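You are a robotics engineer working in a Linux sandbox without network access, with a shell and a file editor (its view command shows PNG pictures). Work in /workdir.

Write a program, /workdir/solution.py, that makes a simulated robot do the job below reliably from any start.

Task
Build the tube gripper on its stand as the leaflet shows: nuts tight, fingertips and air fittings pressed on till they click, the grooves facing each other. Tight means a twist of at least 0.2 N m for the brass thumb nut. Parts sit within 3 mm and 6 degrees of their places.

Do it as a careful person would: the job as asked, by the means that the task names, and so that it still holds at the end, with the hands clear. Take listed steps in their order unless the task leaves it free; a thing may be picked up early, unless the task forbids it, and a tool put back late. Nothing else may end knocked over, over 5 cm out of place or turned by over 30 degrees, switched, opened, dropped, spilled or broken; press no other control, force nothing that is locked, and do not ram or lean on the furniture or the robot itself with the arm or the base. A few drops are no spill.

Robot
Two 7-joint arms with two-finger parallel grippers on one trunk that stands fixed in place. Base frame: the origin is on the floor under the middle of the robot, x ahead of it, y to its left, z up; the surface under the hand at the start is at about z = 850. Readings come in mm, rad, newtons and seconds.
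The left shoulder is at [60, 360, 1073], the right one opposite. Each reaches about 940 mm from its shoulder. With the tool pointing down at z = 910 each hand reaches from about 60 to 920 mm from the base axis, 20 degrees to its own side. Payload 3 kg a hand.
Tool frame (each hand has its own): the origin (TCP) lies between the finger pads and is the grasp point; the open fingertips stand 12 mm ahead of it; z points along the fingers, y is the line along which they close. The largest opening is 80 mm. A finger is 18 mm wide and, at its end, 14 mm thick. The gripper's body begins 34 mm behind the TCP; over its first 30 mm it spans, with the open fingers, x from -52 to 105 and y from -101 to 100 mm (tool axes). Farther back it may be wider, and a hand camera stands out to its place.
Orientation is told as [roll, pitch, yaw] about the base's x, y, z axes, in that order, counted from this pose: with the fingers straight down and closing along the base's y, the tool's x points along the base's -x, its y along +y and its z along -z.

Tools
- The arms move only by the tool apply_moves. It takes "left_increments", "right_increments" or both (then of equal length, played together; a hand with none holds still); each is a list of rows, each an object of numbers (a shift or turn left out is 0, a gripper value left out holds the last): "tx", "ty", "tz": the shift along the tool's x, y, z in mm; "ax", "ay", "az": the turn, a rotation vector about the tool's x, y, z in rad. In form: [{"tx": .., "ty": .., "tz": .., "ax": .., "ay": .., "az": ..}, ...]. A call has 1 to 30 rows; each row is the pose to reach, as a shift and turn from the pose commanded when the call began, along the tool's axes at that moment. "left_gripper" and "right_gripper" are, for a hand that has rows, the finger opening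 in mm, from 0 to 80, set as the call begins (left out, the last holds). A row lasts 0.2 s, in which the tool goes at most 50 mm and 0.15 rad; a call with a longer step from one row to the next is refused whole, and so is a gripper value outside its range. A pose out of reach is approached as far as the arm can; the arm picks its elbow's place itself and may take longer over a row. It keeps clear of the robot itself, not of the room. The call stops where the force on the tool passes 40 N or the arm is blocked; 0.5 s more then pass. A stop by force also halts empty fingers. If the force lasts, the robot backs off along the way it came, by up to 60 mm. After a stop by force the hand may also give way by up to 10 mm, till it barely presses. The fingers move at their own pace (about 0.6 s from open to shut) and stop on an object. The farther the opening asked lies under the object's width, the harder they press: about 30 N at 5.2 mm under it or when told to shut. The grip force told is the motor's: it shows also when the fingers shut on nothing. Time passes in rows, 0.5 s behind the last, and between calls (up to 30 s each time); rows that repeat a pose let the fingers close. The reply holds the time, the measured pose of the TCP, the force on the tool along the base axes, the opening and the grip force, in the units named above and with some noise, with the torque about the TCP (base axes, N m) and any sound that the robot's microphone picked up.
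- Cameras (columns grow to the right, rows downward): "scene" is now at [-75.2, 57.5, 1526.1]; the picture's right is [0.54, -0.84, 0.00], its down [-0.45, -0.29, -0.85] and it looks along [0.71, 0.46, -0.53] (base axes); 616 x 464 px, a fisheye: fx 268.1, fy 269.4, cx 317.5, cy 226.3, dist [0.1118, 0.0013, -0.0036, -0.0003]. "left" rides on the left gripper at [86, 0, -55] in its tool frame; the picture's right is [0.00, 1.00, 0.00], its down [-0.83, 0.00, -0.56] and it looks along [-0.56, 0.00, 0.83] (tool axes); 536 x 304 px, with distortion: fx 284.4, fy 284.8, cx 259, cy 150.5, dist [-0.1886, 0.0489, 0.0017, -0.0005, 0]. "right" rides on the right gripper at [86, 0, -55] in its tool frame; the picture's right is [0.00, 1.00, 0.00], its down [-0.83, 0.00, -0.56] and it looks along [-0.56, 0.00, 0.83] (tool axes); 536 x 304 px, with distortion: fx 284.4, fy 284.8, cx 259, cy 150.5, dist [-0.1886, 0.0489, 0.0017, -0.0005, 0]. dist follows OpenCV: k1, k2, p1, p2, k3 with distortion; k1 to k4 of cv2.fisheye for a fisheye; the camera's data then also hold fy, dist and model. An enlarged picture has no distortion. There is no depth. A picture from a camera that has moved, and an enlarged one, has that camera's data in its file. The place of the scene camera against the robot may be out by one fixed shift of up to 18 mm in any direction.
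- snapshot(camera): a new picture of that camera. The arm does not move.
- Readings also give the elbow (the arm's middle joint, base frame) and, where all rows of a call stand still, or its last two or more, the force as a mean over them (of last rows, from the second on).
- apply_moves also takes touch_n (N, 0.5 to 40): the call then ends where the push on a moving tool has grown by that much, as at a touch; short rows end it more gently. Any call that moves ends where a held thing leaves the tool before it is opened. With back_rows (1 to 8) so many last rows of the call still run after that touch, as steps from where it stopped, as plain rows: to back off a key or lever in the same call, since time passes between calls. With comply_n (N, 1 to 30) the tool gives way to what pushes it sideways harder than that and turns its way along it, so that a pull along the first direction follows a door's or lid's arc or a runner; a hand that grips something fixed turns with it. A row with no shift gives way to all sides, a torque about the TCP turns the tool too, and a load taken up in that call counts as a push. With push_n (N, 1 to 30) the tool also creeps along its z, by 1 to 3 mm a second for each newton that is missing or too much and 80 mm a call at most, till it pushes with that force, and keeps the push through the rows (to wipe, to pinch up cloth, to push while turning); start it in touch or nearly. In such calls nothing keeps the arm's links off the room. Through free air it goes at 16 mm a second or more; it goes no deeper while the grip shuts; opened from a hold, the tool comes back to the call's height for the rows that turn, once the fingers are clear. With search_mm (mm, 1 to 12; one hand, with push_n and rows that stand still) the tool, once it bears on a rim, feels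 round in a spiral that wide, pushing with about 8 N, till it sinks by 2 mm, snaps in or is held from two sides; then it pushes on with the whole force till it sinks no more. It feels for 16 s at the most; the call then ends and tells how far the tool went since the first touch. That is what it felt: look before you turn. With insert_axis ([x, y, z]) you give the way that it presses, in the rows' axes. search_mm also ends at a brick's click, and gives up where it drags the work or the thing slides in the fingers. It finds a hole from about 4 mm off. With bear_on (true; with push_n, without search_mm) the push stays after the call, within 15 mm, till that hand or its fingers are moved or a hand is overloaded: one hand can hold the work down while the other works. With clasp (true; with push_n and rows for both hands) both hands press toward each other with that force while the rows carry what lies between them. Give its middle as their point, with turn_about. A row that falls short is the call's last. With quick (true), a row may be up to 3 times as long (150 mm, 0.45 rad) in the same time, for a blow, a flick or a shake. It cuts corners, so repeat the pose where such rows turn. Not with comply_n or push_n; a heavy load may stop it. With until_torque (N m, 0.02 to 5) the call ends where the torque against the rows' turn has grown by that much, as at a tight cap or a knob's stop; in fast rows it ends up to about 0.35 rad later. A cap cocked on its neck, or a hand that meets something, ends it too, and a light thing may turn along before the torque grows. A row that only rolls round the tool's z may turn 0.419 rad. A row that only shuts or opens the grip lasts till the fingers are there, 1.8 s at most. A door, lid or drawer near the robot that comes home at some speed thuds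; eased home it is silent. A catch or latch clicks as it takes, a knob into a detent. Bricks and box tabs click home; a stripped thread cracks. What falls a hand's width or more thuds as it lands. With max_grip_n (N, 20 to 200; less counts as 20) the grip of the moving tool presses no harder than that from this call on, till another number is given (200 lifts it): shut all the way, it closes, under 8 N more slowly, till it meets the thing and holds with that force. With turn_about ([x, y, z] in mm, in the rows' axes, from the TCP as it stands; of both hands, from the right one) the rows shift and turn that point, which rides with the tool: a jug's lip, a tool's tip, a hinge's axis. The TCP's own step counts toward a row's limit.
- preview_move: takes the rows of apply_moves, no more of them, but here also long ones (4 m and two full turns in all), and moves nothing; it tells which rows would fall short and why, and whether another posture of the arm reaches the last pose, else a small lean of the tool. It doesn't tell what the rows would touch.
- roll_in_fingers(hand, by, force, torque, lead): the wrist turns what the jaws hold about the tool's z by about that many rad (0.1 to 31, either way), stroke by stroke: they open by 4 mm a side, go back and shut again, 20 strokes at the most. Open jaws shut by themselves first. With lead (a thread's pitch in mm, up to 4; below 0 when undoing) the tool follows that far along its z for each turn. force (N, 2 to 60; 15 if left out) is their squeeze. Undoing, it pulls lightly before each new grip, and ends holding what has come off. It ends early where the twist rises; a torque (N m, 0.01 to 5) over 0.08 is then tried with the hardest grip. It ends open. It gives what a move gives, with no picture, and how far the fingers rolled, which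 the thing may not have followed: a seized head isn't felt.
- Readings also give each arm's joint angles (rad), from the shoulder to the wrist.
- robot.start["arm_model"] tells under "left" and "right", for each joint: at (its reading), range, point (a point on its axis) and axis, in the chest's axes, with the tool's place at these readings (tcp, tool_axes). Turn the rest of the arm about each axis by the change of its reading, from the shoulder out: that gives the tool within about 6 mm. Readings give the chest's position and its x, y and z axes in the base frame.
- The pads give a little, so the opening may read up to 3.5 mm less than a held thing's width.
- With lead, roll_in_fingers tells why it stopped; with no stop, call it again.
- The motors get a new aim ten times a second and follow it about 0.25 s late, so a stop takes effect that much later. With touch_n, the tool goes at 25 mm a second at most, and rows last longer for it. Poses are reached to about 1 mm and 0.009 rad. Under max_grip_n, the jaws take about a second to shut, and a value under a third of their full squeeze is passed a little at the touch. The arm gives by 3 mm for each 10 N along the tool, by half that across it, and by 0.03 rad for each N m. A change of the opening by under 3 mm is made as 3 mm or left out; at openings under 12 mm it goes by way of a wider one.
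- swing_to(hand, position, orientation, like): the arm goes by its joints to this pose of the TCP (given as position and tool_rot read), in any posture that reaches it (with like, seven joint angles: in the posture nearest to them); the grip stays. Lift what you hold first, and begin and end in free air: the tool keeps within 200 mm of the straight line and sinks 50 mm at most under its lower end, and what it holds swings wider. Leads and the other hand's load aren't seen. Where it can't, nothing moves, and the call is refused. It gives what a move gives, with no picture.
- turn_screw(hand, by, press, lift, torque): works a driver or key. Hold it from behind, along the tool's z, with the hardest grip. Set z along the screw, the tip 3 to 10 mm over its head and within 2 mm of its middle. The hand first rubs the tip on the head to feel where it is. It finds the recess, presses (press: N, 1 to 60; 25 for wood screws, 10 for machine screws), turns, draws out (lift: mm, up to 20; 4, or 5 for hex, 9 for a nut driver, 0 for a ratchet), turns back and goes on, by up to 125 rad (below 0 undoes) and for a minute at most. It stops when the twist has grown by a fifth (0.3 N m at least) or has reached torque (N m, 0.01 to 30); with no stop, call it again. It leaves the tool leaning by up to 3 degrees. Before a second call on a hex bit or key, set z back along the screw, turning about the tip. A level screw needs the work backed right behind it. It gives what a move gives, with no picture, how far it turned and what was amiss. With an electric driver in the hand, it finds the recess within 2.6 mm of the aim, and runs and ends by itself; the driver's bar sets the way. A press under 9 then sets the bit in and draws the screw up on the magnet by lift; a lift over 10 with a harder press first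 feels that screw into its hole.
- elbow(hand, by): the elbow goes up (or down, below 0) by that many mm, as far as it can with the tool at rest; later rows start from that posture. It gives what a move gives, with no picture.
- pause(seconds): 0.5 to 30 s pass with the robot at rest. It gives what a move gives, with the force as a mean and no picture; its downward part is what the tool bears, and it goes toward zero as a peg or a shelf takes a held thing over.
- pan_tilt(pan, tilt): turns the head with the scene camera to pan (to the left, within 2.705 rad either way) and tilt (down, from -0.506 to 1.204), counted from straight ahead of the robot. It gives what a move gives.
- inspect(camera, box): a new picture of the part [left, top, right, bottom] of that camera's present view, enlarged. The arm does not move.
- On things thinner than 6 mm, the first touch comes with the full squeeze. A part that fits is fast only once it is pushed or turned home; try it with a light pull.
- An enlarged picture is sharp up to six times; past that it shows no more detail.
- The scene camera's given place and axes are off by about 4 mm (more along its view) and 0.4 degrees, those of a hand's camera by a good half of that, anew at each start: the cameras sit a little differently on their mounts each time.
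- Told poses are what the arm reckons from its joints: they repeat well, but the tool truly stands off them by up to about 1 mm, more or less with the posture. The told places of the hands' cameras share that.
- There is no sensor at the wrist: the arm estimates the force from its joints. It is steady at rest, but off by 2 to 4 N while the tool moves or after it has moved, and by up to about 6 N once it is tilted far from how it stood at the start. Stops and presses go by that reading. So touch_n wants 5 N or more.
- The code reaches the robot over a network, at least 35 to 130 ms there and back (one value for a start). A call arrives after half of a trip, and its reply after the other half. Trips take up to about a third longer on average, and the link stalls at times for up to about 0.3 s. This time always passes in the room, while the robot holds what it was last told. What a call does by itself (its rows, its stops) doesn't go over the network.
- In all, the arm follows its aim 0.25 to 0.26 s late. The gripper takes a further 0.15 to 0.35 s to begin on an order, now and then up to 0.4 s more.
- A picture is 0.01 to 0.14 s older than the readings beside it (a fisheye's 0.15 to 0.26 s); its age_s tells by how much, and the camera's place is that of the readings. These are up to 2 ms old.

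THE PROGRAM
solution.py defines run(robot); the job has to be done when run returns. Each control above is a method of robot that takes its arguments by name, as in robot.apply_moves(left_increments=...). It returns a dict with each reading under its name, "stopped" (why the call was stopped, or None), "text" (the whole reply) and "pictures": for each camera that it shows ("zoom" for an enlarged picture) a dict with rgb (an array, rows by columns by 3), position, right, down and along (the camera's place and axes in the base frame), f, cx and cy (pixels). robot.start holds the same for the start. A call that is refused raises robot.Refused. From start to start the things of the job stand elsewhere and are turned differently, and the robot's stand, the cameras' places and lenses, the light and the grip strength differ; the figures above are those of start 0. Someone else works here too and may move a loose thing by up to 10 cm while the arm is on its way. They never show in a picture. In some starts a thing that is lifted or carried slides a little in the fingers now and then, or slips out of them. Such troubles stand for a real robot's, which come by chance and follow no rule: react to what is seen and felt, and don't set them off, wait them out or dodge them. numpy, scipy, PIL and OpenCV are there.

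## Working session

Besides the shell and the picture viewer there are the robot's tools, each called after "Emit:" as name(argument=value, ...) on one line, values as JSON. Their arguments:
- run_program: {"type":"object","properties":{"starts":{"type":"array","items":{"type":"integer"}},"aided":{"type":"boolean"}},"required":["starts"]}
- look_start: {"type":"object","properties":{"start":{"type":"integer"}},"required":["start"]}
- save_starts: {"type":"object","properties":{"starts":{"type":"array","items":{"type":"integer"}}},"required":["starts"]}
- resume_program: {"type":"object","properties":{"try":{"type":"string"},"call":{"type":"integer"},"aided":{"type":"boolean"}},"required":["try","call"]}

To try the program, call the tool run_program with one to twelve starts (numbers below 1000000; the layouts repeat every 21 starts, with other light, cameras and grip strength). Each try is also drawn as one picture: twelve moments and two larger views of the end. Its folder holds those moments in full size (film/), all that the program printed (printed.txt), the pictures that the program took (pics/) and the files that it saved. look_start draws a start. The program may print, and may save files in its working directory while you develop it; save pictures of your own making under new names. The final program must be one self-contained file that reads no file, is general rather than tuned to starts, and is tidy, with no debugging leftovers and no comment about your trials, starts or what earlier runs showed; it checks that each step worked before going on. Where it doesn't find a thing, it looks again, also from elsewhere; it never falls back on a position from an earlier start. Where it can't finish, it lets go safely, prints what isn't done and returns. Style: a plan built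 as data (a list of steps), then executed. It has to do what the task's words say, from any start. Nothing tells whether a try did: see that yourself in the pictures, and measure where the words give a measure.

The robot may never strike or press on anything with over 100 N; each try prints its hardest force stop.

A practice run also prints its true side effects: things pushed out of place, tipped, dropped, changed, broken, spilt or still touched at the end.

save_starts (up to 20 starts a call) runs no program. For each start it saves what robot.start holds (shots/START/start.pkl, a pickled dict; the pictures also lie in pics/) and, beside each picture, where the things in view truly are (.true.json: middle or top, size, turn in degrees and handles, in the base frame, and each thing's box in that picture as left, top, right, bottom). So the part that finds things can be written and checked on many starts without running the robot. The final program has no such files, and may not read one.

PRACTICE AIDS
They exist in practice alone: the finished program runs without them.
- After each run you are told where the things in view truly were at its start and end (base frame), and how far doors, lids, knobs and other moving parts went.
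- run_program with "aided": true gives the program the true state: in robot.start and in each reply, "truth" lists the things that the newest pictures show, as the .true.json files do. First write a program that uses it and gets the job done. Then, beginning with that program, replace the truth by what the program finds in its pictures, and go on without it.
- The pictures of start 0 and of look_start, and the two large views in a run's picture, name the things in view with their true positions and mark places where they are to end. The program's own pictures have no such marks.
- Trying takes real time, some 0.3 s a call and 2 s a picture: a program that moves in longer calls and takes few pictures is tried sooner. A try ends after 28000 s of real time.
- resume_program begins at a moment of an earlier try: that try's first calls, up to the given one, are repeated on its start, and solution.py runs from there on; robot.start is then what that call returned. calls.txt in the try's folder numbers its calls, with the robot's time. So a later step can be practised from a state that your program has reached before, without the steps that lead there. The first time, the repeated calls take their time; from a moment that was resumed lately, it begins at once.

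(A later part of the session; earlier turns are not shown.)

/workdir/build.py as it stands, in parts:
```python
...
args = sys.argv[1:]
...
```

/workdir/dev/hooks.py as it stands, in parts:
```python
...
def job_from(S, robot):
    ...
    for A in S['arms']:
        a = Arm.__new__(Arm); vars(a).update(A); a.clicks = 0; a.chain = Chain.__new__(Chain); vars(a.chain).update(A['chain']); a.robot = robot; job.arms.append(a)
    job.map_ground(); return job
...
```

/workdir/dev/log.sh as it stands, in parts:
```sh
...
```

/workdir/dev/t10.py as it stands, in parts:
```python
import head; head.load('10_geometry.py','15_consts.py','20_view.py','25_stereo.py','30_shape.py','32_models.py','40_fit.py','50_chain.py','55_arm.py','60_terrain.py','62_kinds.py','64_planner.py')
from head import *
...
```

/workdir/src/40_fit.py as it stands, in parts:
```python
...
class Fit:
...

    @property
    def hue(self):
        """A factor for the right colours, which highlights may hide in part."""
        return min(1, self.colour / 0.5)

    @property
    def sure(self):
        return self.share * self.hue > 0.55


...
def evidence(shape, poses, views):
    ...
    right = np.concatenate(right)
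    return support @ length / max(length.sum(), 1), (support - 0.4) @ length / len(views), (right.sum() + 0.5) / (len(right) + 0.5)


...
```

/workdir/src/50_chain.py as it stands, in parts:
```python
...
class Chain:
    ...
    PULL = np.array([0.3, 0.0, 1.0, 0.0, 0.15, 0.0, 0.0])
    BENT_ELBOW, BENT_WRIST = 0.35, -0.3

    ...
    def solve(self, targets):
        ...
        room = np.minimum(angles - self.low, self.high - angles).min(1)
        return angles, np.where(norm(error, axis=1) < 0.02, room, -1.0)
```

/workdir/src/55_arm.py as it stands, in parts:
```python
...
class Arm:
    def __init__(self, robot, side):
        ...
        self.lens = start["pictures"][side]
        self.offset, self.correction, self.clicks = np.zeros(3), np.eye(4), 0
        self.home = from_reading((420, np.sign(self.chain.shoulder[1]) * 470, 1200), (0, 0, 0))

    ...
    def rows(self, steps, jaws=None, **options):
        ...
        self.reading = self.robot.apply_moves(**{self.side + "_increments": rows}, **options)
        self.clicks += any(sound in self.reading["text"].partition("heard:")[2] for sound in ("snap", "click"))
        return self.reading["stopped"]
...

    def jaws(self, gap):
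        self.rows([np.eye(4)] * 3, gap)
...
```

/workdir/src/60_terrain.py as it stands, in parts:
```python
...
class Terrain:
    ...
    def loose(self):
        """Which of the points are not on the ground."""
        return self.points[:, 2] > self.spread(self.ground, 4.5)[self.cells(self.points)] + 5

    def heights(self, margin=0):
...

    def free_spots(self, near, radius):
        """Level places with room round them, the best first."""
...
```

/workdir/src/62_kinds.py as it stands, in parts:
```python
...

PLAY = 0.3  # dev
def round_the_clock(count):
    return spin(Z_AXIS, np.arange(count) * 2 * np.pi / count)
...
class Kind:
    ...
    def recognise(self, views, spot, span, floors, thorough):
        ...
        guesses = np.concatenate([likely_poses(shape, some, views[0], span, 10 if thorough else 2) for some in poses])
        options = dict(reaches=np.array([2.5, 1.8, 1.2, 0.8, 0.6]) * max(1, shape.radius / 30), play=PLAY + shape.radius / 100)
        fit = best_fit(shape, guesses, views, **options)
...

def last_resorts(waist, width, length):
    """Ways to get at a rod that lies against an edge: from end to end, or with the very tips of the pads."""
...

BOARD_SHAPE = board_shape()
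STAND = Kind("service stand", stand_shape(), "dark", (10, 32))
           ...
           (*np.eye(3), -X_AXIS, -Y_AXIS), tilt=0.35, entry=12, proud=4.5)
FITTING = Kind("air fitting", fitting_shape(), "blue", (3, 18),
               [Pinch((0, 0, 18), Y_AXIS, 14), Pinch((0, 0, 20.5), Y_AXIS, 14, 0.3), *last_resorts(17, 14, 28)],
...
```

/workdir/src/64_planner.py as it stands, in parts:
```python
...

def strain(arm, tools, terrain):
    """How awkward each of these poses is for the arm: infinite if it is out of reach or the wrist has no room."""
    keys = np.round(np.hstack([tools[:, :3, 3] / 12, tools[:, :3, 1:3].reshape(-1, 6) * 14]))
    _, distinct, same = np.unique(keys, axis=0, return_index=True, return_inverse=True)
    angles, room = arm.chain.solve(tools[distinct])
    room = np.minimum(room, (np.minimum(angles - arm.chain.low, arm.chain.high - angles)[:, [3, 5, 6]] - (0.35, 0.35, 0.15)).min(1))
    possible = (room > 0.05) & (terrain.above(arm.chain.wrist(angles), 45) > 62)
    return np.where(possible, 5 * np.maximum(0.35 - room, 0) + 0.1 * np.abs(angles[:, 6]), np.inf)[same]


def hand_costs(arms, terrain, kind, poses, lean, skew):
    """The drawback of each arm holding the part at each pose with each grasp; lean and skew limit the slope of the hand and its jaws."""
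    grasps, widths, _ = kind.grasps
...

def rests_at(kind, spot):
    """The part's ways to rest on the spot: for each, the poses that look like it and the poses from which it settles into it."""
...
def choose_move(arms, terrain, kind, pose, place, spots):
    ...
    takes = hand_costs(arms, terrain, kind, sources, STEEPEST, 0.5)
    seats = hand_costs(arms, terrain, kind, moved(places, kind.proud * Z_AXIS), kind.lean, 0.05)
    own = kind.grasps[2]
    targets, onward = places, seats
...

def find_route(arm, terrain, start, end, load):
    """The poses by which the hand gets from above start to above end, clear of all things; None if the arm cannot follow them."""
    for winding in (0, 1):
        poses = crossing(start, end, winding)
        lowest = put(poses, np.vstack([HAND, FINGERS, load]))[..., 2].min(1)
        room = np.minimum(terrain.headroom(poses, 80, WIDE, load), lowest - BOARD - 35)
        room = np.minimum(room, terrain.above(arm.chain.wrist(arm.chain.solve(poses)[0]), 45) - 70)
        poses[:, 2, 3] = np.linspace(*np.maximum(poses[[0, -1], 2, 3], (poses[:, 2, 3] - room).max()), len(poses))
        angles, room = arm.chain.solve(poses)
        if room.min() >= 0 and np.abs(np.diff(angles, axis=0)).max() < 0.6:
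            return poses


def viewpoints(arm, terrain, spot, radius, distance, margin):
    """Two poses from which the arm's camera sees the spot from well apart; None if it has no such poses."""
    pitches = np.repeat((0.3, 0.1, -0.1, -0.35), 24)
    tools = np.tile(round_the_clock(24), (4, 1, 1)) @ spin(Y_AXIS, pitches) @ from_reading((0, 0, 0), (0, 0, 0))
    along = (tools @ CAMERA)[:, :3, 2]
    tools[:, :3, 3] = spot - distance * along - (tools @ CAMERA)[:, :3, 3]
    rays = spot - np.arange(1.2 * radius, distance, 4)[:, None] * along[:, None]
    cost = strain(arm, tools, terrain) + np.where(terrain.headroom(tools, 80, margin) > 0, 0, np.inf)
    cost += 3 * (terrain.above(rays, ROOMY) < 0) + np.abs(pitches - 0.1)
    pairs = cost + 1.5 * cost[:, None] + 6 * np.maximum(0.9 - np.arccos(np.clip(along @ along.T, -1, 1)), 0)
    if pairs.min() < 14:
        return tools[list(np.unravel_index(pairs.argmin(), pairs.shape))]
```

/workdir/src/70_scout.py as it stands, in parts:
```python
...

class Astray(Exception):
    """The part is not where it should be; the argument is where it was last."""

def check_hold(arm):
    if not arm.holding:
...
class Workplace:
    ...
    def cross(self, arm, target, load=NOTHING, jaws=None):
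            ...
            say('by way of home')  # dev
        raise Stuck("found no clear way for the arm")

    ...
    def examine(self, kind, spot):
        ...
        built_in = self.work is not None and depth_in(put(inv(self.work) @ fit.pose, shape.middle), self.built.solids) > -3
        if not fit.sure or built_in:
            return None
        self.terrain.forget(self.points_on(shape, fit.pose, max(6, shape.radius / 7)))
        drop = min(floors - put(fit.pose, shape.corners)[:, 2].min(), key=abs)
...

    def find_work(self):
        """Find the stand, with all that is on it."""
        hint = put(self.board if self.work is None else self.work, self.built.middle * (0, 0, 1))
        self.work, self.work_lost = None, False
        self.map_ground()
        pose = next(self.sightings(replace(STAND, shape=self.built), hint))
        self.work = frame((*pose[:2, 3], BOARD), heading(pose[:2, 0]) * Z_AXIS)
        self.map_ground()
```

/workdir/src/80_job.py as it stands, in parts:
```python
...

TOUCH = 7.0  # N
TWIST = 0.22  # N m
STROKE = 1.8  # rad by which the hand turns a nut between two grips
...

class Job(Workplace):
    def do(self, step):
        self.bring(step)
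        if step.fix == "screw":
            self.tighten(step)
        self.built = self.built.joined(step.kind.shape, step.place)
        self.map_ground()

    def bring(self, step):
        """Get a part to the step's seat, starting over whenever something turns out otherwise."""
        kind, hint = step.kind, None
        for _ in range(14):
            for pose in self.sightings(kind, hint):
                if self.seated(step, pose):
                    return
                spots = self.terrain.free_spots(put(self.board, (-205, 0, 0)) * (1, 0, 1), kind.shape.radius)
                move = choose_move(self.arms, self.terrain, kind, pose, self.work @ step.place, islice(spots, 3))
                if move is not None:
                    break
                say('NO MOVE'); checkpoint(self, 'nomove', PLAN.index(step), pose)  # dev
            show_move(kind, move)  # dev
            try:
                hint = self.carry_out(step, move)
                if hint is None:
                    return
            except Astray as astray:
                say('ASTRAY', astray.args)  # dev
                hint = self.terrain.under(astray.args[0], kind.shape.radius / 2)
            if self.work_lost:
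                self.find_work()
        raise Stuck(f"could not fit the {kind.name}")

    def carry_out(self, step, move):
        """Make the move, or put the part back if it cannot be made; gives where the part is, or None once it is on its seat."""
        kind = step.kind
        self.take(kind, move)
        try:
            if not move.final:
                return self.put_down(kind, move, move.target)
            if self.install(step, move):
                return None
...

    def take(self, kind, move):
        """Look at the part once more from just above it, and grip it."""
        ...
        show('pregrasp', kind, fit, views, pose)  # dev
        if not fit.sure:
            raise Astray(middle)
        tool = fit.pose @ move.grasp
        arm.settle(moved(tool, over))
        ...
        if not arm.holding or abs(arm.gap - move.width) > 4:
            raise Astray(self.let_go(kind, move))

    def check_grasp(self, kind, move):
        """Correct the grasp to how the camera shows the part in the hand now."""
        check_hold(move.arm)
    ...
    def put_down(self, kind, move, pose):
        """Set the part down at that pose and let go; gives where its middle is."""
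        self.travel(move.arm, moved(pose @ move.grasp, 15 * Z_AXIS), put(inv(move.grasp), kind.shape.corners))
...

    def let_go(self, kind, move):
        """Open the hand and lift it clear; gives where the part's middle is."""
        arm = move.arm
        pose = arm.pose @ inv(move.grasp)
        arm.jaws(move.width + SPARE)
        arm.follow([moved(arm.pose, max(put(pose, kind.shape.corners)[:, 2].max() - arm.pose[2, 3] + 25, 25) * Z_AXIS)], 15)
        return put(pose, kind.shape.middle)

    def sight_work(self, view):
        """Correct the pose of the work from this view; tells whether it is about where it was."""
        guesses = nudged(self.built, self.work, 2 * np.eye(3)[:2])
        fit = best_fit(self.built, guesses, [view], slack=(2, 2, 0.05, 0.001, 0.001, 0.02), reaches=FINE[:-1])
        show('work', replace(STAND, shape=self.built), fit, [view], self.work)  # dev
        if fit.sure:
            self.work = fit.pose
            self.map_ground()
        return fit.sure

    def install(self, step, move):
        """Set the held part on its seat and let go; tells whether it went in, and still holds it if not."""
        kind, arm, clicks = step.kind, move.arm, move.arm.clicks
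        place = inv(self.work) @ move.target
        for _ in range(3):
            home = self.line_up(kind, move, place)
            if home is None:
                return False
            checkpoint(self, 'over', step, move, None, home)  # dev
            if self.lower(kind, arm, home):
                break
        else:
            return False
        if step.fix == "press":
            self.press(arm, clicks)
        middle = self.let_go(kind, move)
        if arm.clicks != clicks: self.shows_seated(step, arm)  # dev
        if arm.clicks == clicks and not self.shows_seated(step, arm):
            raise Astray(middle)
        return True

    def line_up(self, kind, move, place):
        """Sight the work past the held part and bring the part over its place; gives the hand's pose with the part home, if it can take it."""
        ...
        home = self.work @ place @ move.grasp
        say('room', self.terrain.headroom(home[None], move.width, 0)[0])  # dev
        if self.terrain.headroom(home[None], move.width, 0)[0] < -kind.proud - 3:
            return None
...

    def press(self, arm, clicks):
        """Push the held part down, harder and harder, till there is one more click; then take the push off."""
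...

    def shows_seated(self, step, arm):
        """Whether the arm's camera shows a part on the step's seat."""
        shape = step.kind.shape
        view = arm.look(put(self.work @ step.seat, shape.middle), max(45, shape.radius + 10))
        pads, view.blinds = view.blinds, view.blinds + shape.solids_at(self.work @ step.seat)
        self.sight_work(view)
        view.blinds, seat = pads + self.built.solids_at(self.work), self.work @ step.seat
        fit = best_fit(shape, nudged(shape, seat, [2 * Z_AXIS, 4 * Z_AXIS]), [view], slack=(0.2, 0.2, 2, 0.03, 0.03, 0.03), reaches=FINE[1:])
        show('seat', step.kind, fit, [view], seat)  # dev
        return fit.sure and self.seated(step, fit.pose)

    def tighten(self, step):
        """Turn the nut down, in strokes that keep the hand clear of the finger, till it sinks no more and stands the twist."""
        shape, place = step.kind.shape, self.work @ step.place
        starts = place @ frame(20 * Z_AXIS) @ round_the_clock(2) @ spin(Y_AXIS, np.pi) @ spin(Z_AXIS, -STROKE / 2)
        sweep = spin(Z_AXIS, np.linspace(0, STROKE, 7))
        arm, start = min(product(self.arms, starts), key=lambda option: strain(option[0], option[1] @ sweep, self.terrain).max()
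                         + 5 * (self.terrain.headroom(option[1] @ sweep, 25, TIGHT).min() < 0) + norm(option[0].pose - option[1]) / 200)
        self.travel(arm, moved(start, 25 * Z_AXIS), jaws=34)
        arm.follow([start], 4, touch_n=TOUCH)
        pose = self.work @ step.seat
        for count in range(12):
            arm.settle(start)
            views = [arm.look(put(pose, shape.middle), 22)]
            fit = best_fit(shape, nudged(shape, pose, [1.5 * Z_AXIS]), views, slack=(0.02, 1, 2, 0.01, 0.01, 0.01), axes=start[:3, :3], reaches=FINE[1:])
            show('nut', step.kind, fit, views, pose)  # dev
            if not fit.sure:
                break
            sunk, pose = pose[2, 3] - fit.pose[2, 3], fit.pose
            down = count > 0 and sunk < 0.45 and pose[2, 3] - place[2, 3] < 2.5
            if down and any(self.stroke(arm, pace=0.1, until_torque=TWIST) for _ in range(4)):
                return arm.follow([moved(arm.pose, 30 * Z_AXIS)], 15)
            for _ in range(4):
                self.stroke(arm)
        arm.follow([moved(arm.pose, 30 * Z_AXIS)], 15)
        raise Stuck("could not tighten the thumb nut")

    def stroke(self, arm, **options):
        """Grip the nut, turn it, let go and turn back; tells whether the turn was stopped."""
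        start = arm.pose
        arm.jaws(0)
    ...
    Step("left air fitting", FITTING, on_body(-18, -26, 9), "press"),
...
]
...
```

View /workdir/start0/pics/000_scene.png

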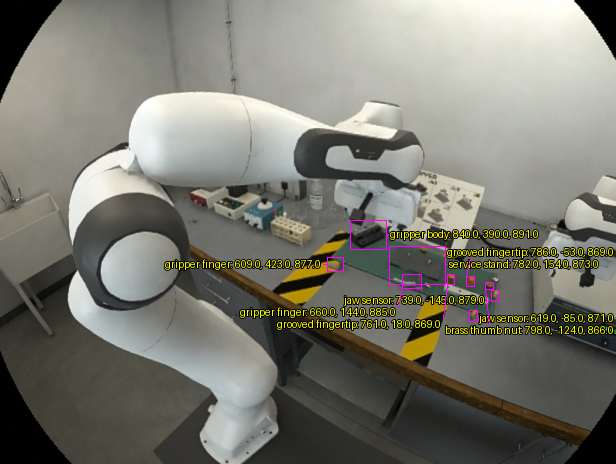

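```bash
cd /workdir; for s in 4 6 8; do echo "#### $s"; W=190 dev/log.sh 021_start$s | awk '/===== right air fitting/,0' | grep -E "=====|move|lower|search|push|SOUND|seat |FAILED|room|PUT" | head -50; done
```

```text
#### 4
 724 1077s ===== right air fitting
 736 1093s move left rest width 14 tcp in part [9.2 0. 14.5] pick [44. -178.] put [45. -45.] to [399. -10. 857.] up [1. 0. 0.] cpu 92 mem 205
 768 1149s move right final width 14 tcp in part [-8.8 0. 24.8] pick [51. 135.] put [-40. 14.] to [574. 36. 884.] up [0. 0. 1.] cpu 96 mem 206
 784 1184s PUT BACK
 819 1257s move right final width 14 tcp in part [-8.8 0. 24.8] pick [51. 135.] put [-40. 15.] to [574. 35. 884.] up [0. 0. 1.] cpu 111 mem 258
 832 1281s PUT BACK
 862 1343s move right final width 14 tcp in part [-8.8 0. 24.8] pick [51. 135.] put [-40. 15.] to [574. 35. 884.] up [0. 0. 1.] cpu 127 mem 262
 880 1380s PUT BACK
 985 1531s move right rest width 14 tcp in part [8.7 0. 15.7] pick [13. 168.] put [15. 90.] to [360. 84. 857.] up [1. 0. 0.] cpu 161 mem 264
1018 1590s move right rest width 14 tcp in part [9. 0. 17.2] pick [3. 90.] put [5. 90.] to [400. 94. 857.] up [1. 0. 0.] cpu 165 mem 264
1052 1650s move left rest width 14 tcp in part [-9.8 0. 17.3] pick [21. -90.] put [20. -90.] to [360. -56. 857.] up [-1. -0. 0.] cpu 169 mem 264
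1080 1696s move left rest width 14 tcp in part [-9.8 0. 17.3] pick [20. -90.] put [20. -90.] to [390. 94. 857.] up [-1. -0. 0.] cpu 173 mem 264
1109 1742s move left rest width 14 tcp in part [-9.8 0. 17.3] pick [21. -90.] put [20. -90.] to [360. -56. 857.] up [-1. -0. 0.] cpu 177 mem 264
1138 1788s move left rest width 14 tcp in part [-9.8 0. 17.3] pick [21. -90.] put [20. -90.] to [400. 94. 857.] up [-1. -0. 0.] cpu 181 mem 264
1170 1839s move right final width 14 tcp in part [11.5 0. 25. ] pick [-35. 90.] put [55. 165.] to [575. 35. 884.] up [0. 0. 1.] cpu 184 mem 264
1192 1884s move left rest width 14 tcp in part [-9.8 0. 17.3] pick [21. -90.] put [20. -90.] to [360. -56. 857.] up [-1. -0. 0.] cpu 187 mem 264
1220 1930s move left rest width 14 tcp in part [-9.8 0. 17.3] pick [21. -91.] put [20. -90.] to [400. 94. 857.] up [-1. -0. 0.] cpu 190 mem 264
1252 1979s move left rest width 14 tcp in part [-9.8 0. 17.3] pick [21. -89.] put [20. -90.] to [360. -56. 857.] up [-1. -0. 0.] cpu 193 mem 264
1265 2000s FAILED right air fitting could not fit the air fitting
1268 2008s ===== left air fitting
1278 2022s move right final width 14 tcp in part [-8.8 0. 24.8] pick [51. 136.] put [-40. 15.] to [575. 71. 884.] up [0. 0. 1.] cpu 196 mem 264
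1296 2061s PUT BACK
1298 2067s SOUND heard: thud 'thud'
1334 2129s move right rest width 28 tcp in part [-8.9 -1.6 14. ] pick [5. 10.] put [-10. 180.] to [400. -4. 857.] up [-1. -0. 0.] cpu 212 mem 264
1370 2195s move right final width 14 tcp in part [-8.8 0. 24.8] pick [51. 88.] put [-40. 15.] to [575. 71. 884.] up [0. 0. 1.] cpu 215 mem 264
1387 2227s PUT BACK
1416 2282s move right final width 14 tcp in part [-8.8 0. 24.8] pick [51. 89.] put [-40. 15.] to [575. 71. 884.] up [0. 0. 1.] cpu 229 mem 264
1433 2315s PUT BACK
1463 2371s move right rest width 14 tcp in part [-9. 0. 18.8] pick [7. 89.] put [5. 45.] to [380. 0. 857.] up [-1. -0. 0.] cpu 242 mem 264
1496 2429s move right final width 14 tcp in part [-8.8 0. 24.8] pick [51. 45.] put [-40. 15.] to [575. 71. 884.] up [0. 0. 1.] cpu 246 mem 264
1513 2462s PUT BACK
1542 2518s move right rest width 14 tcp in part [-8.9 0. 19.6] pick [11. 45.] put [10. 90.] to [390. -4. 857.] up [-1. -0. 0.] cpu 259 mem 267
1575 2575s move right final width 14 tcp in part [-8.8 0. 24.8] pick [51. 90.] put [-40. 15.] to [575. 71. 884.] up [0. 0. 1.] cpu 262 mem 267
1592 2609s PUT BACK
1621 2663s move right final width 14 tcp in part [-8.8 0. 24.8] pick [51. 90.] put [-40. 15.] to [575. 71. 884.] up [0. 0. 1.] cpu 274 mem 270
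1638 2696s PUT BACK
1667 2754s move right final width 14 tcp in part [-8.8 0. 24.8] pick [51. 90.] put [-40. 15.] to [575. 71. 884.] up [0. 0. 1.] cpu 290 mem 275
1684 2787s PUT BACK
1713 2844s move right final width 14 tcp in part [-8.8 0. 24.8] pick [51. 90.] put [-40. 15.] to [575. 71. 884.] up [0. 0. 1.] cpu 305 mem 283
1730 2878s PUT BACK
1760 2935s move right final width 14 tcp in part [-8.8 0. 24.8] pick [51. 91.] put [-40. -0.] to [575. 71. 884.] up [0. 0. 1.] cpu 320 mem 283
1777 2968s PUT BACK
1807 3026s move right final width 14 tcp in part [-8.8 0. 24.8] pick [51. 91.] put [-40. 15.] to [575. 71. 884.] up [0. 0. 1.] cpu 335 mem 286
1824 3059s PUT BACK
1853 3116s move right final width 14 tcp in part [-8.8 0. 24.8] pick [51. 91.] put [-40. 15.] to [575. 71. 884.] up [0. 0. 1.] cpu 350 mem 289
1870 3150s PUT BACK
1889 3183s FAILED left air fitting could not fit the air fitting
1891 3199s ===== right jaw sensor
1900 3212s move left final width 13.7 tcp in part [1. 0. 37.9] pick [9. -50.] put [10. 180.] to [574. -1. 878.] up [0. 0. 1.] cpu 365 mem 293
1919 3248s room 5.7
#### 6
 626 960s ===== right air fitting
 636 975s move left rest width 14 tcp in part [-9. 0. 18.8] pick [6. 6.] put [5. -135.] to [465. 10. 857.] up [-1. -0. 0.] cpu 78 mem 187
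 659 1013s move left final width 14 tcp in part [-9.2 0. 24. ] pick [48. -135.] put [-45. -15.] to [640. -57. 884.] up [0. 0. 1.] cpu 82 mem 187
 674 1040s room -1.46
 678 1044s lower TOUCH [-0.37 -0.67 9.84] [1.8, -1.1, 2.0]
 679 1051s search [0.53 -1.77 2.54] | stopped in row 3 (left hand): it sank and bears again, or is held from two sides
 680 1053s push 2.0 0.1 [-0.6, -0.1, 7.7] None
 681 1054s push 4.0 0.3 [1.0, 0.5, 11.8] None
 682 1055s push 6.0 0.4 [-1.0, 1.4, 15.6] None
 683 1056s push 8.0 0.5 [0.3, 1.7, 19.6] None
 684 1058s push 10.0 0.5 [0.1, 2.1, 23.7] None
 685 1059s push 12.0 0.5 [-0.2, 2.5, 27.5] None
 686 1060s push 14.0 0.7 [-0.6, 2.7, 31.1] None
 690 1064s seat air fitting 0.77 score 33 col 0.79 at [641.5 -57.1 899.5] up [-0.01 -0. 1. ] low 885.4 d [-0. -0.02 1.45] [0.7 0.2 -0. ] deg
 690 1064s ===== left air fitting
 704 1090s move left rest width 14 tcp in part [9.3 0. 21.2] pick [4. -87.] put [5. 45.] to [465. 10. 857.] up [1. 0. 0.] cpu 87 mem 187
 732 1142s move left final width 14 tcp in part [-8.8 0. 24.8] pick [51. -136.] put [-40. 0.] to [641. -21. 884.] up [-0. -0. 1.] cpu 91 mem 187
 746 1165s room -0.33
 750 1171s lower TOUCH [0.38 0.01 1.37] [1.7, -2.4, 4.1]
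 751 1172s push 2.0 0.1 [1.7, -2.0, 7.6] None
 752 1173s push 4.0 0.2 [1.0, -1.4, 11.1] None
 753 1174s push 6.0 0.2 [0.4, -0.7, 14.9] None
 754 1176s push 8.0 0.3 [-0.2, 0.0, 18.4] None
 755 1177s push 10.0 0.5 [-0.6, 0.4, 21.8] None
 756 1178s push 12.0 1.2 [0.9, 0.7, 23.4] None
 757 1179s push 14.0 1.3 [-0.5, 1.7, 28.8] None
 761 1183s seat air fitting 0.58 score 17 col 0.42 at [641.4 -21. 900.5] up [-0.01 -0. 1. ] low 886.5 d [-0. -0.07 2.4 ] [0.7 -0.1 -0. ] deg UNSURE
 908 1355s FAILED left air fitting found no air fitting that a hand could take
 909 1361s ===== right jaw sensor
 918 1373s move right final width 13.7 tcp in part [0.2 0. 41.8] pick [24. -20.] put [25. 165.] to [641. -93. 878.] up [0. 0. 1.] cpu 130 mem 215
 934 1402s room -27.53
 934 1402s PUT BACK
1081 1567s FAILED right jaw sensor found no jaw sensor that a hand could take
1084 1576s ===== left jaw sensor
1220 1728s FAILED left jaw sensor found no jaw sensor that a hand could take
FAILED left air fitting found no air fitting that a hand could take
FAILED right jaw sensor found no jaw sensor that a hand could take
FAILED left jaw sensor found no jaw sensor that a hand could take
#### 8
 716 1048s ===== right air fitting
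 729 1070s move right rest width 14 tcp in part [-9.8 0. 21.5] pick [30. 22.] put [30. 90.] to [405. -14. 857.] up [-1. -0. 0.] cpu 110 mem 189
 755 1108s move right final width 14 tcp in part [-8.8 0. 24.8] pick [51. 90.] put [-40. 16.] to [589. 188. 884.] up [-0. -0.01 1. ] cpu 114 mem 189
 766 1126s PUT BACK
 799 1191s move right final width 14 tcp in part [-8.8 0. 24.8] pick [51. 90.] put [-40. 15.] to [587. 188. 884.] up [0. 0. 1.] cpu 130 mem 249
 811 1211s PUT BACK
 841 1268s move right final width 14 tcp in part [-8.8 0. 24.8] pick [51. 91.] put [-40. 15.] to [587. 190. 884.] up [0. 0. 1.] cpu 146 mem 249
 858 1301s PUT BACK
 889 1362s move right final width 14 tcp in part [-8.8 0. 24.8] pick [51. 91.] put [-40. 15.] to [587. 188. 884.] up [0. 0. 1.] cpu 161 mem 251
 901 1383s PUT BACK
 933 1443s move right final width 14 tcp in part [-8.8 0. 24.8] pick [51. 91.] put [-40. 0.] to [587. 190. 884.] up [0. 0. 1.] cpu 177 mem 259
 950 1476s PUT BACK
 981 1538s move right final width 14 tcp in part [-8.8 0. 24.8] pick [51. 92.] put [-40. 15.] to [587. 190. 884.] up [0. 0. 1.] cpu 193 mem 264
 993 1557s PUT BACK
1023 1614s move right final width 14 tcp in part [-8.8 0. 24.8] pick [51. 92.] put [-40. 15.] to [587. 190. 884.] up [0. 0. 1.] cpu 208 mem 264
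1040 1649s PUT BACK
1071 1711s move left rest width 28 tcp in part [-8.9 -1.6 14. ] pick [10. 4.] put [10. 45.] to [415. -80. 857.] up [-1. -0. 0.] cpu 224 mem 271
1107 1771s move right final width 14 tcp in part [-8.8 0. 24.8] pick [51. -19.] put [-40. 15.] to [587. 189. 884.] up [0. 0. 1.] cpu 231 mem 271
1121 1797s PUT BACK
1155 1861s move right final width 14 tcp in part [-8.8 0. 24.8] pick [51. -19.] put [-40. 0.] to [587. 188. 884.] up [0. 0. 1.] cpu 243 mem 279
1169 1886s PUT BACK
1201 1948s move right final width 14 tcp in part [-8.8 0. 24.8] pick [51. -20.] put [-40. 15.] to [588. 188. 884.] up [0. 0. 1.] cpu 256 mem 285
1215 1973s PUT BACK
1249 2038s move right final width 14 tcp in part [-8.8 0. 24.8] pick [51. -21.] put [-40. 15.] to [587. 188. 884.] up [0. 0. 1.] cpu 269 mem 285
1263 2063s PUT BACK
1295 2124s move right final width 14 tcp in part [9.7 0. 22.4] pick [-36. 158.] put [55. -165.] to [587. 189. 884.] up [0. 0. 1.] cpu 282 mem 286
1307 2143s PUT BACK
1328 2178s FAILED right air fitting could not fit the air fitting
1332 2195s ===== left air fitting
1342 2209s move right final width 14 tcp in part [-10.7 0. 26. ] pick [41. 47.] put [-50. 15.] to [587. 225. 884.] up [0. 0. 1.] cpu 296 mem 288
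1357 2241s PUT BACK
1386 2296s move right final width 14 tcp in part [-9.5 0. 23.2] pick [41. 47.] put [-50. 15.] to [587. 225. 884.] up [0. 0. 1.] cpu 309 mem 298
1402 2329s PUT BACK
1431 2384s move right final width 14 tcp in part [-10.7 0. 26. ] pick [42. 48.] put [-50. 15.] to [587. 226. 884.] up [0. 0. 1.] cpu 323 mem 298
1448 2418s PUT BACK
1477 2473s move right final width 14 tcp in part [-9.5 0. 23.2] pick [41. 47.] put [-50. 15.] to [587. 225. 884.] up [0. 0. 1.] cpu 336 mem 302
1494 2507s PUT BACK
1524 2563s move right final width 14 tcp in part [-9.5 0. 23.2] pick [41. 47.] put [-50. 15.] to [587. 225. 884.] up [0. 0. 1.] cpu 349 mem 302
1541 2597s PUT BACK
1571 2653s move right rest width 28 tcp in part [-9. -0.8 14. ] pick [5. -43.] put [5. 45.] to [415. -30. 857.] up [-1. -0. 0.] cpu 363 mem 304
1601 2701s move right final width 14 tcp in part [-8.8 0. 24.8] pick [51. 135.] put [-40. 15.] to [587. 226. 884.] up [0. 0. 1.] cpu 367 mem 304
1613 2721s PUT BACK
1644 2784s move right final width 14 tcp in part [-8.8 0. 24.8] pick [51. 134.] put [-40. 15.] to [587. 226. 884.] up [0. 0. 1.] cpu 382 mem 310
1654 2803s PUT BACK
1687 2868s move right final width 14 tcp in part [-8.8 0. 24.8] pick [51. 134.] put [-40. 15.] to [587. 225. 884.] up [0. 0. 1.] cpu 396 mem 322
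1700 2890s PUT BACK
1731 2953s move right final width 14 tcp in part [-8.8 0. 24.8] pick [51. 134.] put [-40. 15.] to [587. 225. 884.] up [0. 0. 1.] cpu 411 mem 326
1743 2973s PUT BACK
1776 3039s move right final width 14 tcp in part [-9.2 0. 24. ] pick [46. 134.] put [-45. 15.] to [587. 225. 884.] up [0. 0. 1.] cpu 426 mem 326
1788 3059s PUT BACK
```

```bash
cd /workdir; cp -r src /tmp/src_before; dev/e.sh <<'EOF'
# ---- fit
sub('40_fit.py', "return support @ length / max(length.sum(), 1),", "return support @ length / max(length.sum(), 22 * len(views)),")
# ---- chain
sub('50_chain.py', "BENT_ELBOW, BENT_WRIST = 0.35, -0.3", "BENT_ELBOW, BENT_WRIST = 0.62, -0.3")
sub('50_chain.py', "norm(error, axis=1) < 0.02", "norm(error, axis=1) < 0.008")
# ---- arm
sub('55_arm.py', "        self.offset, self.correction, self.clicks = np.zeros(3), np.eye(4), 0\n",
"""        self.offset, self.correction = np.zeros(3), np.eye(4)
        self.clicked, self.misses = False, []  # in the present step: whether a click was heard, and the poses at which something failed
""")
sub('55_arm.py', """self.clicks += any(sound""", """self.clicked |= any(sound""")
sub('55_arm.py', """    @property
    def holding(self):""", """    @property
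    def push(self):
        \"\"\"The force with which the hand bears down.\"\"\"
        return self.reading[self.side + "_wrist_force"][2]

    @property
    def holding(self):""")
sub('55_arm.py', """    def jaws(self, gap):""", """    def lift(self, height):
        self.follow([moved(self.pose, height * Z_AXIS)], 15)

    def jaws(self, gap):""")
# ---- terrain
sub('60_terrain.py', """        \"\"\"Which of the points are not on the ground.\"\"\"
        return self.points[:, 2] > self.spread(self.ground, 4.5)[self.cells(self.points)] + 5
""", """        \"\"\"Which of the points are neither on the ground nor on the gripper that is being built.\"\"\"
        ground = self.spread(self.ground, 4.5)[self.cells(self.points)]
        return self.points[:, 2] > ground + np.where(ground > BOARD + 25, 100, 5)
""")
sub('60_terrain.py', """    def free_spots(self, near, radius):""", """    def way_out(self, corners):
        \"\"\"The shift along the ground that takes a thing with these corners best into the open.\"\"\"
        ways = 30 * circle(16)
        cells = self.cells(corners + ways[:, None, None] * np.array([0.2, 0.5, 1])[:, None, None])
        steps = [np.clip(np.abs(self.heights(margin)[cells] - corners[:, 2].min()) - 2, 0, 6) for margin in (0, 0, ROOMY, WIDE)]
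        return ways[np.mean(steps, (0, 2, 3)).argmin()]

    def free_spots(self, near, radius):""")
# ---- kinds
sub('62_kinds.py', "PLAY = 0.3  # dev\n", "")
sub('62_kinds.py', "play=PLAY + shape.radius / 100", "play=0.4 + shape.radius / 100")
span('62_kinds.py', "def last_resorts(", "BOARD_SHAPE = ", "")
span('62_kinds.py', "FITTING = Kind(", None, '''BY_THE_EDGE = (0, 9), (-7, 9), (7, 9)  # spots of the pads for a rod that lies close to something
FITTING = Kind("air fitting", fitting_shape(), "blue", (3, 30),
               [Pinch((0, 0, 18), Y_AXIS, 14), Pinch((0, 0, 20.5), Y_AXIS, 14, 0.3), Pinch((0, 0, 12), Y_AXIS, 14, 2, BY_THE_EDGE),
                Pinch((0, 0, 14), Z_AXIS, 28, 3, BY_THE_EDGE), Pinch((0, 0, 4), Y_AXIS, 8, 4, BY_THE_EDGE)],
               (X_AXIS, Z_AXIS), lean=1.3, entry=10, proud=3, round=True)
SENSOR = Kind("jaw sensor", sensor_shape(), "yellow", (5, 47),
              [Pinch((0, 0, 32), Y_AXIS, 13.7), Pinch((0, 0, 14), Y_AXIS, 12, 2, BY_THE_EDGE), Pinch((0, 0, 21.5), Z_AXIS, 43, 3, BY_THE_EDGE)],
              (Z_AXIS, X_AXIS), lean=1.3, entry=15, round=True)
''')
# ---- planner
span('64_planner.py', "def strain(", "def hand_costs(", '''def strain(arm, tools, terrain):
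    """How awkward each of these poses is for the arm: more so if it is like one that failed, and infinitely if it cannot be reached."""
    keys = np.round(np.hstack([tools[:, :3, 3] / 12, tools[:, :3, 1:3].reshape(-1, 6) * 14]))
    _, distinct, same = np.unique(keys, axis=0, return_index=True, return_inverse=True)
    angles, room = arm.chain.solve(tools[distinct])
    room = np.minimum(room, (np.minimum(angles - arm.chain.low, arm.chain.high - angles)[:, [3, 5, 6]] - (0.08, 0.35, 0.15)).min(1))
    possible = (room > 0.05) & (terrain.above(arm.chain.wrist(angles), 45) > 62)
    doubt = sum(2 * np.exp(-np.square((tools - miss)[:, :3] / (0.5, 0.5, 0.5, 80)).sum((1, 2))) for miss in arm.misses)
    return np.where(possible, 5 * np.maximum(0.35 - room, 0) + 0.1 * np.abs(angles[:, 6]), np.inf)[same] + doubt


''')
sub('64_planner.py', '''def rests_at(kind, spot):''', '''def seat_costs(arms, terrain, kind, place):
    return hand_costs(arms, terrain, kind, moved(kind.alike(place), kind.proud * Z_AXIS), kind.lean, 0.05)


def rests_at(kind, spot):''')
sub('64_planner.py', "    seats = hand_costs(arms, terrain, kind, moved(places, kind.proud * Z_AXIS), kind.lean, 0.05)\n", "    seats = seat_costs(arms, terrain, kind, place)\n")
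span('64_planner.py', "def find_route(", None, '''def find_route(arm, terrain, start, end, load):
    """The poses by which the hand gets from above start to above end, clear of all things; None if the arm cannot follow them."""
    ramp = -30.0 * np.maximum(np.abs(np.arange(-12, 13)) - 1, 0)
    for margin, winding in product((WIDE, ROOMY), (0, 1)):
        poses = crossing(start, end, winding)
        lowest = put(poses, np.vstack([HAND, FINGERS, load]))[..., 2].min(1)
        room = np.minimum(terrain.headroom(poses, 80, margin, load), lowest - BOARD - 35)
        room = np.minimum(room, terrain.above(arm.chain.wrist(arm.chain.solve(poses)[0]), 45) - 70)
        needed = ndimage.grey_dilation(poses[:, 2, 3] - np.minimum(room, 0), structure=ramp, mode="nearest")
        poses[:, 2, 3] = np.minimum(np.maximum.accumulate(needed), np.maximum.accumulate(needed[::-1])[::-1])
        angles, room = arm.chain.solve(poses)
        if room.min() >= 0 and np.abs(np.diff(angles, axis=0)).max() < 0.6:
            return poses


def leaning(pitches):
    """Turns of the hand all round the clock at each of these pitches, and the pitch of each."""
    turns = round_the_clock(24) @ spin(Y_AXIS, np.array(pitches))[:, None] @ from_reading((0, 0, 0), (0, 0, 0))
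    return turns.reshape(-1, 4, 4), np.repeat(pitches, 24)


def choose_touch(arms, terrain, shape, pose, way):
    """The arm and the pose of its hand that put the fingertips on top of the part and can follow it along the way; None if none can."""
    tools, pitches = leaning((0, 0.2, -0.2, 0.35, -0.35, 0.5, -0.5))
    top = np.append(put(pose, shape.middle)[:2], put(pose, shape.corners)[:, 2].max())
    tools[:, :3, 3] = top - 12 * tools[:, :3, 2] + 9 * np.sign(tools[:, 2:3, 0].round(2)) * tools[:, :3, 0]
    tight, roomy = (np.minimum(*(terrain.headroom(poses, 0, margin) for poses in (tools, moved(tools, way)))) for margin in (0, ROOMY))
    own = np.where(tight > 0, np.clip(-roomy / 4, 0, 1.5), np.inf) + 2 * np.abs(pitches) + 4 * np.abs(tools[:, :3, 1] @ pose[:3, 2])
    costs = np.array([own + strain(arm, tools, terrain) + norm(arm.pose - tools, axis=(1, 2)) / 300 for arm in arms])
    arm, tool = np.unravel_index(costs.argmin(), costs.shape)
    if np.isfinite(costs.min()):
        return arms[arm], tools[tool]


def viewpoints(arm, terrain, spot, radius, distance, margin):
    """Two poses from which the arm's camera sees the spot from well apart; None if it has no such poses."""
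    tools, pitches = leaning((0.3, 0.1, -0.1, -0.35))
    along = (tools @ CAMERA)[:, :3, 2]
    tools[:, :3, 3] = spot - distance * along - (tools @ CAMERA)[:, :3, 3]
    rays = spot - np.arange(1.2 * radius, distance, 4)[:, None] * along[:, None]
    cost = strain(arm, tools, terrain) + np.where(terrain.headroom(tools, 80, margin) > 0, 0, np.inf)
    cost += 3 * (terrain.above(rays, ROOMY) < 0) + np.abs(pitches - 0.1)
    pairs = cost + 1.5 * cost[:, None] + 6 * np.maximum(0.9 - np.arccos(np.clip(along @ along.T, -1, 1)), 0)
    if pairs.min() < 14:
        return tools[list(np.unravel_index(pairs.argmin(), pairs.shape))]
''')
# ---- scout
sub('70_scout.py', '''class Astray(Exception):''', '''class Blocked(Stuck):
    """An arm did not get where it was sent."""


class Astray(Exception):''')
sub('70_scout.py', '''        raise Stuck("found no clear way for the arm")''', '''        arm.misses += [target] * 3
        raise Blocked("found no clear way for the arm")''')
sub('70_scout.py', '''        if not fit.sure or built_in:
            return None''', '''        if not fit.sure or built_in:
            arm.misses.append(other_side)
            return None''')
# ---- job
span('80_job.py', "    @property\n    def seat(self):", "    def take(self", '''

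class Job(Workplace):
    def do(self, step):
        """Get a part to the step's place and make it fast, starting over whenever something turns out otherwise."""
        shape, hint = step.kind.shape, None
        for arm in self.arms:
            arm.clicked, arm.misses = False, []
        for _ in range(16):
            try:
                if self.work_lost:
                    self.find_work()
                pose = self.advance(step, hint)
                hint = put(pose, shape.middle)
                if self.seated(step, pose):
                    return self.finish(step)
            except Astray as astray:
                say('ASTRAY', astray.args)  # dev
                hint = self.terrain.under(astray.args[0], shape.radius / 2)
            except Blocked:
                say('BLOCKED'); checkpoint(self, 'blocked')  # dev
                if any(arm.holding for arm in self.arms):
                    raise
        raise Stuck(f"could not fit the {step.kind.name}")

    def advance(self, step, hint):
        """Find a part for the step and bring it one move nearer to its place; gives its pose then."""
        kind, place = step.kind, self.work @ step.place
        if hint is not None and norm((hint - put(place, kind.shape.middle))[:2]) < 15 and self.check_seat(step):
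            return self.work @ step.place
        for pose in self.sightings(kind, hint):
            if self.seated(step, pose):
                return pose
            spots = self.terrain.free_spots(put(self.board, (-205, 0, 0)) * (1, 0, 1), kind.shape.radius)
            move = choose_move(self.arms, self.terrain, kind, pose, place, islice(spots, 3))
            if move is not None:
                show_move(kind, move)  # dev
                return self.carry_out(step, move)
            say('NO MOVE'); checkpoint(self, 'nomove', PLAN.index(step), pose)  # dev
            if np.isfinite(seat_costs(self.arms, self.terrain, kind, place)).any():
                with suppress(Blocked):
                    return self.drag(kind, pose)

    def finish(self, step):
        """Make the seated part fast, and count it as a piece of the work."""
        if step.fix == "screw":
            self.tighten(step)
        if step.fix == "press":
            self.press(step)
        self.built = self.built.joined(step.kind.shape, step.place)
        self.map_ground()

    def carry_out(self, step, move):
        """Make the move, or put the part back if it cannot be made; gives the part's pose then."""
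        self.take(step.kind, move)
        with suppress(Blocked):
            if not move.final:
                return self.put_down(step.kind, move, move.target)
            if self.install(step, move):
                return self.work @ step.place
        say('PUT BACK')  # dev
        move.arm.misses.append(move.target @ move.grasp)
        return self.put_down(step.kind, move, move.source)

    def seated(self, step, pose):
        """Whether a part at this pose is in the step's place, made fast or not."""
        kind, off = step.kind, inv(self.work @ step.place) @ pose
        shift = put(off, kind.shape.middle) - kind.shape.middle
        turn = np.arccos(min(off[2, 2], 1)) if kind.round else norm(turn_of(off))
        return norm(shift - np.clip(shift[2], 0, kind.proud) * Z_AXIS) < 2.5 and turn < 0.1

''')
sub('80_job.py', '''        if not fit.sure:
            raise Astray(middle)
        tool = fit.pose @ move.grasp''', '''        arm.misses.append(tool)
        if not fit.sure:
            raise Astray(middle)
        tool = fit.pose @ move.grasp''')
sub('80_job.py', '''            raise Astray(self.let_go(kind, move))
''', '''            self.let_go(kind, move)
            raise Astray(middle)
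        arm.misses.pop()
''')
sub('80_job.py', '"""Set the part down at that pose and let go; gives where its middle is."""', '"""Set the part down at that pose and let go; gives its pose then."""')
span('80_job.py', "    def let_go(self", "    def line_up(self", '''    def let_go(self, kind, move):
        """Open the hand and lift it clear; gives the part's pose."""
        arm = move.arm
        pose = arm.pose @ inv(move.grasp)
        arm.jaws(move.width + SPARE)
        arm.lift(max(put(pose, kind.shape.corners)[:, 2].max() - arm.pose[2, 3], 0) + 25)
        return pose

    def touch(self, kind, pose, way, gap):
        """Put the fingertips, gap apart, on top of the part, so that they can follow it along the way; gives the arm."""
        choice = choose_touch(self.arms, self.terrain, kind.shape, pose, way)
        if choice is None:
            raise Blocked(f"could not get at the {kind.name}")
        arm, tool = choice
        self.travel(arm, moved(tool, 12 * Z_AXIS), jaws=gap)
        arm.settle(moved(tool, 6 * Z_AXIS))
        felt = arm.follow([moved(tool, -(kind.proud + 7) * Z_AXIS)], 2, touch_n=TOUCH)
        say('touch', arm.side, felt, (arm.pose - tool)[:3, 3], 'slant', np.degrees(np.arccos(-tool[2, 2])), 'heading', np.degrees(heading(-tool[:3, 0])), arm.push)  # dev
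        if not felt or arm.pose[2, 3] > tool[2, 3] + 4:
            arm.misses.append(tool)
            arm.lift(30)
            raise Astray(put(pose, kind.shape.middle))
        return arm

    def drag(self, kind, pose):
        """Draw a part that no hand can take into the open, under the fingertips; gives its pose then."""
        way = self.terrain.way_out(put(pose, kind.shape.corners))
        arm = self.touch(kind, pose, way, 7)
        arm.follow([moved(arm.pose, way)], 3, push_n=TOUCH)
        say('dragged', way, arm.reading['stopped'])  # dev
        arm.lift(30)
        return moved(pose, way)

    def sight_work(self, view):
        """Correct the pose of the work from this view; tells whether it is about where it was."""
        guesses = nudged(self.built, on_board(self.work), 2 * np.eye(3)[:2])
        fit = best_fit(self.built, guesses, [view], slack=(2, 2, 0.6, 0.001, 0.001, 0.02), reaches=FINE[:-1])
        show('work', replace(STAND, shape=self.built), fit, [view], self.work)  # dev
        if fit.sure:
            self.work = fit.pose
            self.map_ground()
        return fit.sure

    def install(self, step, move):
        """Set the held part in its place and let go; tells whether it went in, and still holds it if not."""
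        kind, arm = step.kind, move.arm
        place = inv(self.work) @ move.target
        for _ in range(3):
            home = self.line_up(kind, move, place)
            if home is None:
                return False
            checkpoint(self, 'over', step, move, None, home)  # dev
            if self.lower(kind, arm, home):
                self.let_go(kind, move)
                if step.fix == "press": self.shows_seated(step, arm)  # dev
                if step.fix == "press" or self.shows_seated(step, arm):
                    return True
                raise Astray(put(move.target, kind.shape.middle))
        return False

''')
sub('80_job.py', "        say('room', self.terrain.headroom(home[None], move.width, 0)[0])  # dev\n        if self.terrain.headroom(home[None], move.width, 0)[0] < -kind.proud - 3:",
 "        say('room', self.terrain.headroom(moved(home, 2.5 * circle(8)), move.width, 0).max())  # dev\n        if self.terrain.headroom(moved(home, 2.5 * circle(8)), move.width, 0).max() < -kind.proud - 3:")
span('80_job.py', "    def press(self", "    def stroke(self", '''    def shows_seated(self, step, arm):
        """Whether the arm's camera shows a part in the step's place."""
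        kind, shape = step.kind, step.kind.shape
        seat = moved(step.place, kind.proud * Z_AXIS)
        view = arm.look(put(self.work @ seat, shape.middle), max(45, shape.radius + 10))
        pads, view.blinds = view.blinds, view.blinds + shape.solids_at(self.work @ seat)
        self.sight_work(view)
        view.blinds, seat = pads + self.built.solids_at(self.work), self.work @ seat
        guesses = nudged(shape, seat, [2 * Z_AXIS, 4 * Z_AXIS])
        fit = best_fit(shape, guesses, [view], slack=(0.3, 0.3, 2, 0.03, 0.03, 0.03), reaches=FINE[1:])
        show('seat', step.kind, fit, [view], self.work @ step.place)  # dev
        return fit.sure and self.seated(step, fit.pose)

    def check_seat(self, step):
        """Whether a look from either of two sides shows a part in the step's place."""
        shape = step.kind.shape
        arm, other_side = self.approach(put(self.work @ step.place, shape.middle), shape.radius, 175 + 1.3 * shape.radius, WIDE)
        if arm is None:
            return False
        if self.shows_seated(step, arm):
            return True
        self.travel(arm, other_side)
        return self.shows_seated(step, arm)

    def press(self, step):
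        """Push the part home under the shut fingertips, harder and harder, till it clicks."""
        kind = step.kind
        for _ in range(3):
            if any(arm.clicked for arm in self.arms):
                return
            arm = self.touch(kind, moved(self.work @ step.place, kind.proud * Z_AXIS), -kind.proud * Z_AXIS, 0)
            arm.misses.append(arm.pose)
            top = arm.pose  # dev
            for _ in range(12):
                if arm.clicked or arm.push > HARDEST or arm.rows([frame(-1.5 * arm.pose[2, :3])] * 3):
                    break
                say('push', (arm.pose - top)[:3, 3], arm.reading[arm.side + '_wrist_force'], arm.reading.get('heard'))  # dev
            arm.lift(45)
        if not any(arm.clicked for arm in self.arms) and not self.check_seat(step):
            raise Astray(put(self.work @ step.place, kind.shape.middle))

    def tighten(self, step):
        """Turn the nut down, in strokes that keep the hand clear of the finger, till it sinks no more and stands the twist."""
        shape, place = step.kind.shape, self.work @ step.place
        starts = place @ frame(20 * Z_AXIS) @ round_the_clock(2) @ spin(Y_AXIS, np.pi) @ spin(Z_AXIS, -STROKE / 2)
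        sweep = spin(Z_AXIS, np.linspace(0, STROKE, 7))
        arm, start = min(product(self.arms, starts), key=lambda option: strain(option[0], option[1] @ sweep, self.terrain).max()
                         + 5 * (self.terrain.headroom(option[1] @ sweep, 25, TIGHT).min() < 0) + norm(option[0].pose - option[1]) / 200)
        self.travel(arm, moved(start, 25 * Z_AXIS), jaws=34)
        arm.follow([start], 4, touch_n=TOUCH)
        pose = moved(place, step.kind.proud * Z_AXIS)
        for count in range(12):
            arm.settle(start)
            views = [arm.look(put(pose, shape.middle), 22)]
            guesses = nudged(shape, pose, [1.5 * Z_AXIS] + [4 * Z_AXIS] * (count == 0))
            fit = best_fit(shape, guesses, views, slack=(0.02, 1, 2, 0.01, 0.01, 0.01), axes=start[:3, :3], reaches=FINE[1:])
            show('nut', step.kind, fit, views, pose)  # dev
            if not fit.sure:
                break
            sunk, pose = pose[2, 3] - fit.pose[2, 3], fit.pose
            down = count > 0 and sunk < 0.45 and pose[2, 3] - place[2, 3] < 2.5
            if down and any(self.stroke(arm, pace=0.1, until_torque=TWIST) for _ in range(4)):
                return arm.lift(30)
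            for _ in range(4):
                self.stroke(arm)
        arm.misses.append(start)
        arm.lift(30)
        raise Astray(put(place, shape.middle))

''')
sub('80_job.py', "TOUCH = 7.0  # N\n", "TOUCH, HARDEST = 7.0, 33.0  # N\n")
sub('80_job.py', "on_body(54, -26, 3)", "on_body(54, -26, 4)")
sub('80_job.py', "on_body(-54, -26, 3)", "on_body(-54, -26, 4)")
sub('70_scout.py', '''def check_hold(arm):''', '''def on_board(pose):
    """The pose set level on the board."""
    return frame((*pose[:2, 3], BOARD), heading(pose[:2, 0]) * Z_AXIS)


def check_hold(arm):''')
span('70_scout.py', "    def find_work(self):", None, '''    def find_work(self):
        """Find the stand, with all that is on it."""
        hint = put(self.board if self.work is None else self.work, self.built.middle * (0, 0, 1))
        self.work = on_board(next(self.sightings(replace(STAND, shape=self.built), hint)))
        self.work_lost = False
        self.map_ground()
''')
EOF
sed -i 's/a.clicks = 0;/a.clicked = False; a.misses = [];/; s/vars(a.chain).update(A\[.chain.\]);/vars(a.chain).update(A["chain"]); a.chain.low[3] = Chain.BENT_ELBOW;/' dev/hooks.py; python build.py; grep -n "work_lost\|self.work is" src/*.py
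```

```text
1790 lines
src/70_scout.py:32:        self.scans, self.surveys, self.work_lost = [], 0, False
src/70_scout.py:77:        if self.work is not None:
src/70_scout.py:203:        built_in = self.work is not None and depth_in(put(inv(self.work) @ fit.pose, shape.middle), self.built.solids) > -3
src/70_scout.py:236:        hint = put(self.board if self.work is None else self.work, self.built.middle * (0, 0, 1))
src/70_scout.py:238:        self.work_lost = False
src/80_job.py:25:                if self.work_lost:
src/80_job.py:203:            self.work_lost = True
```

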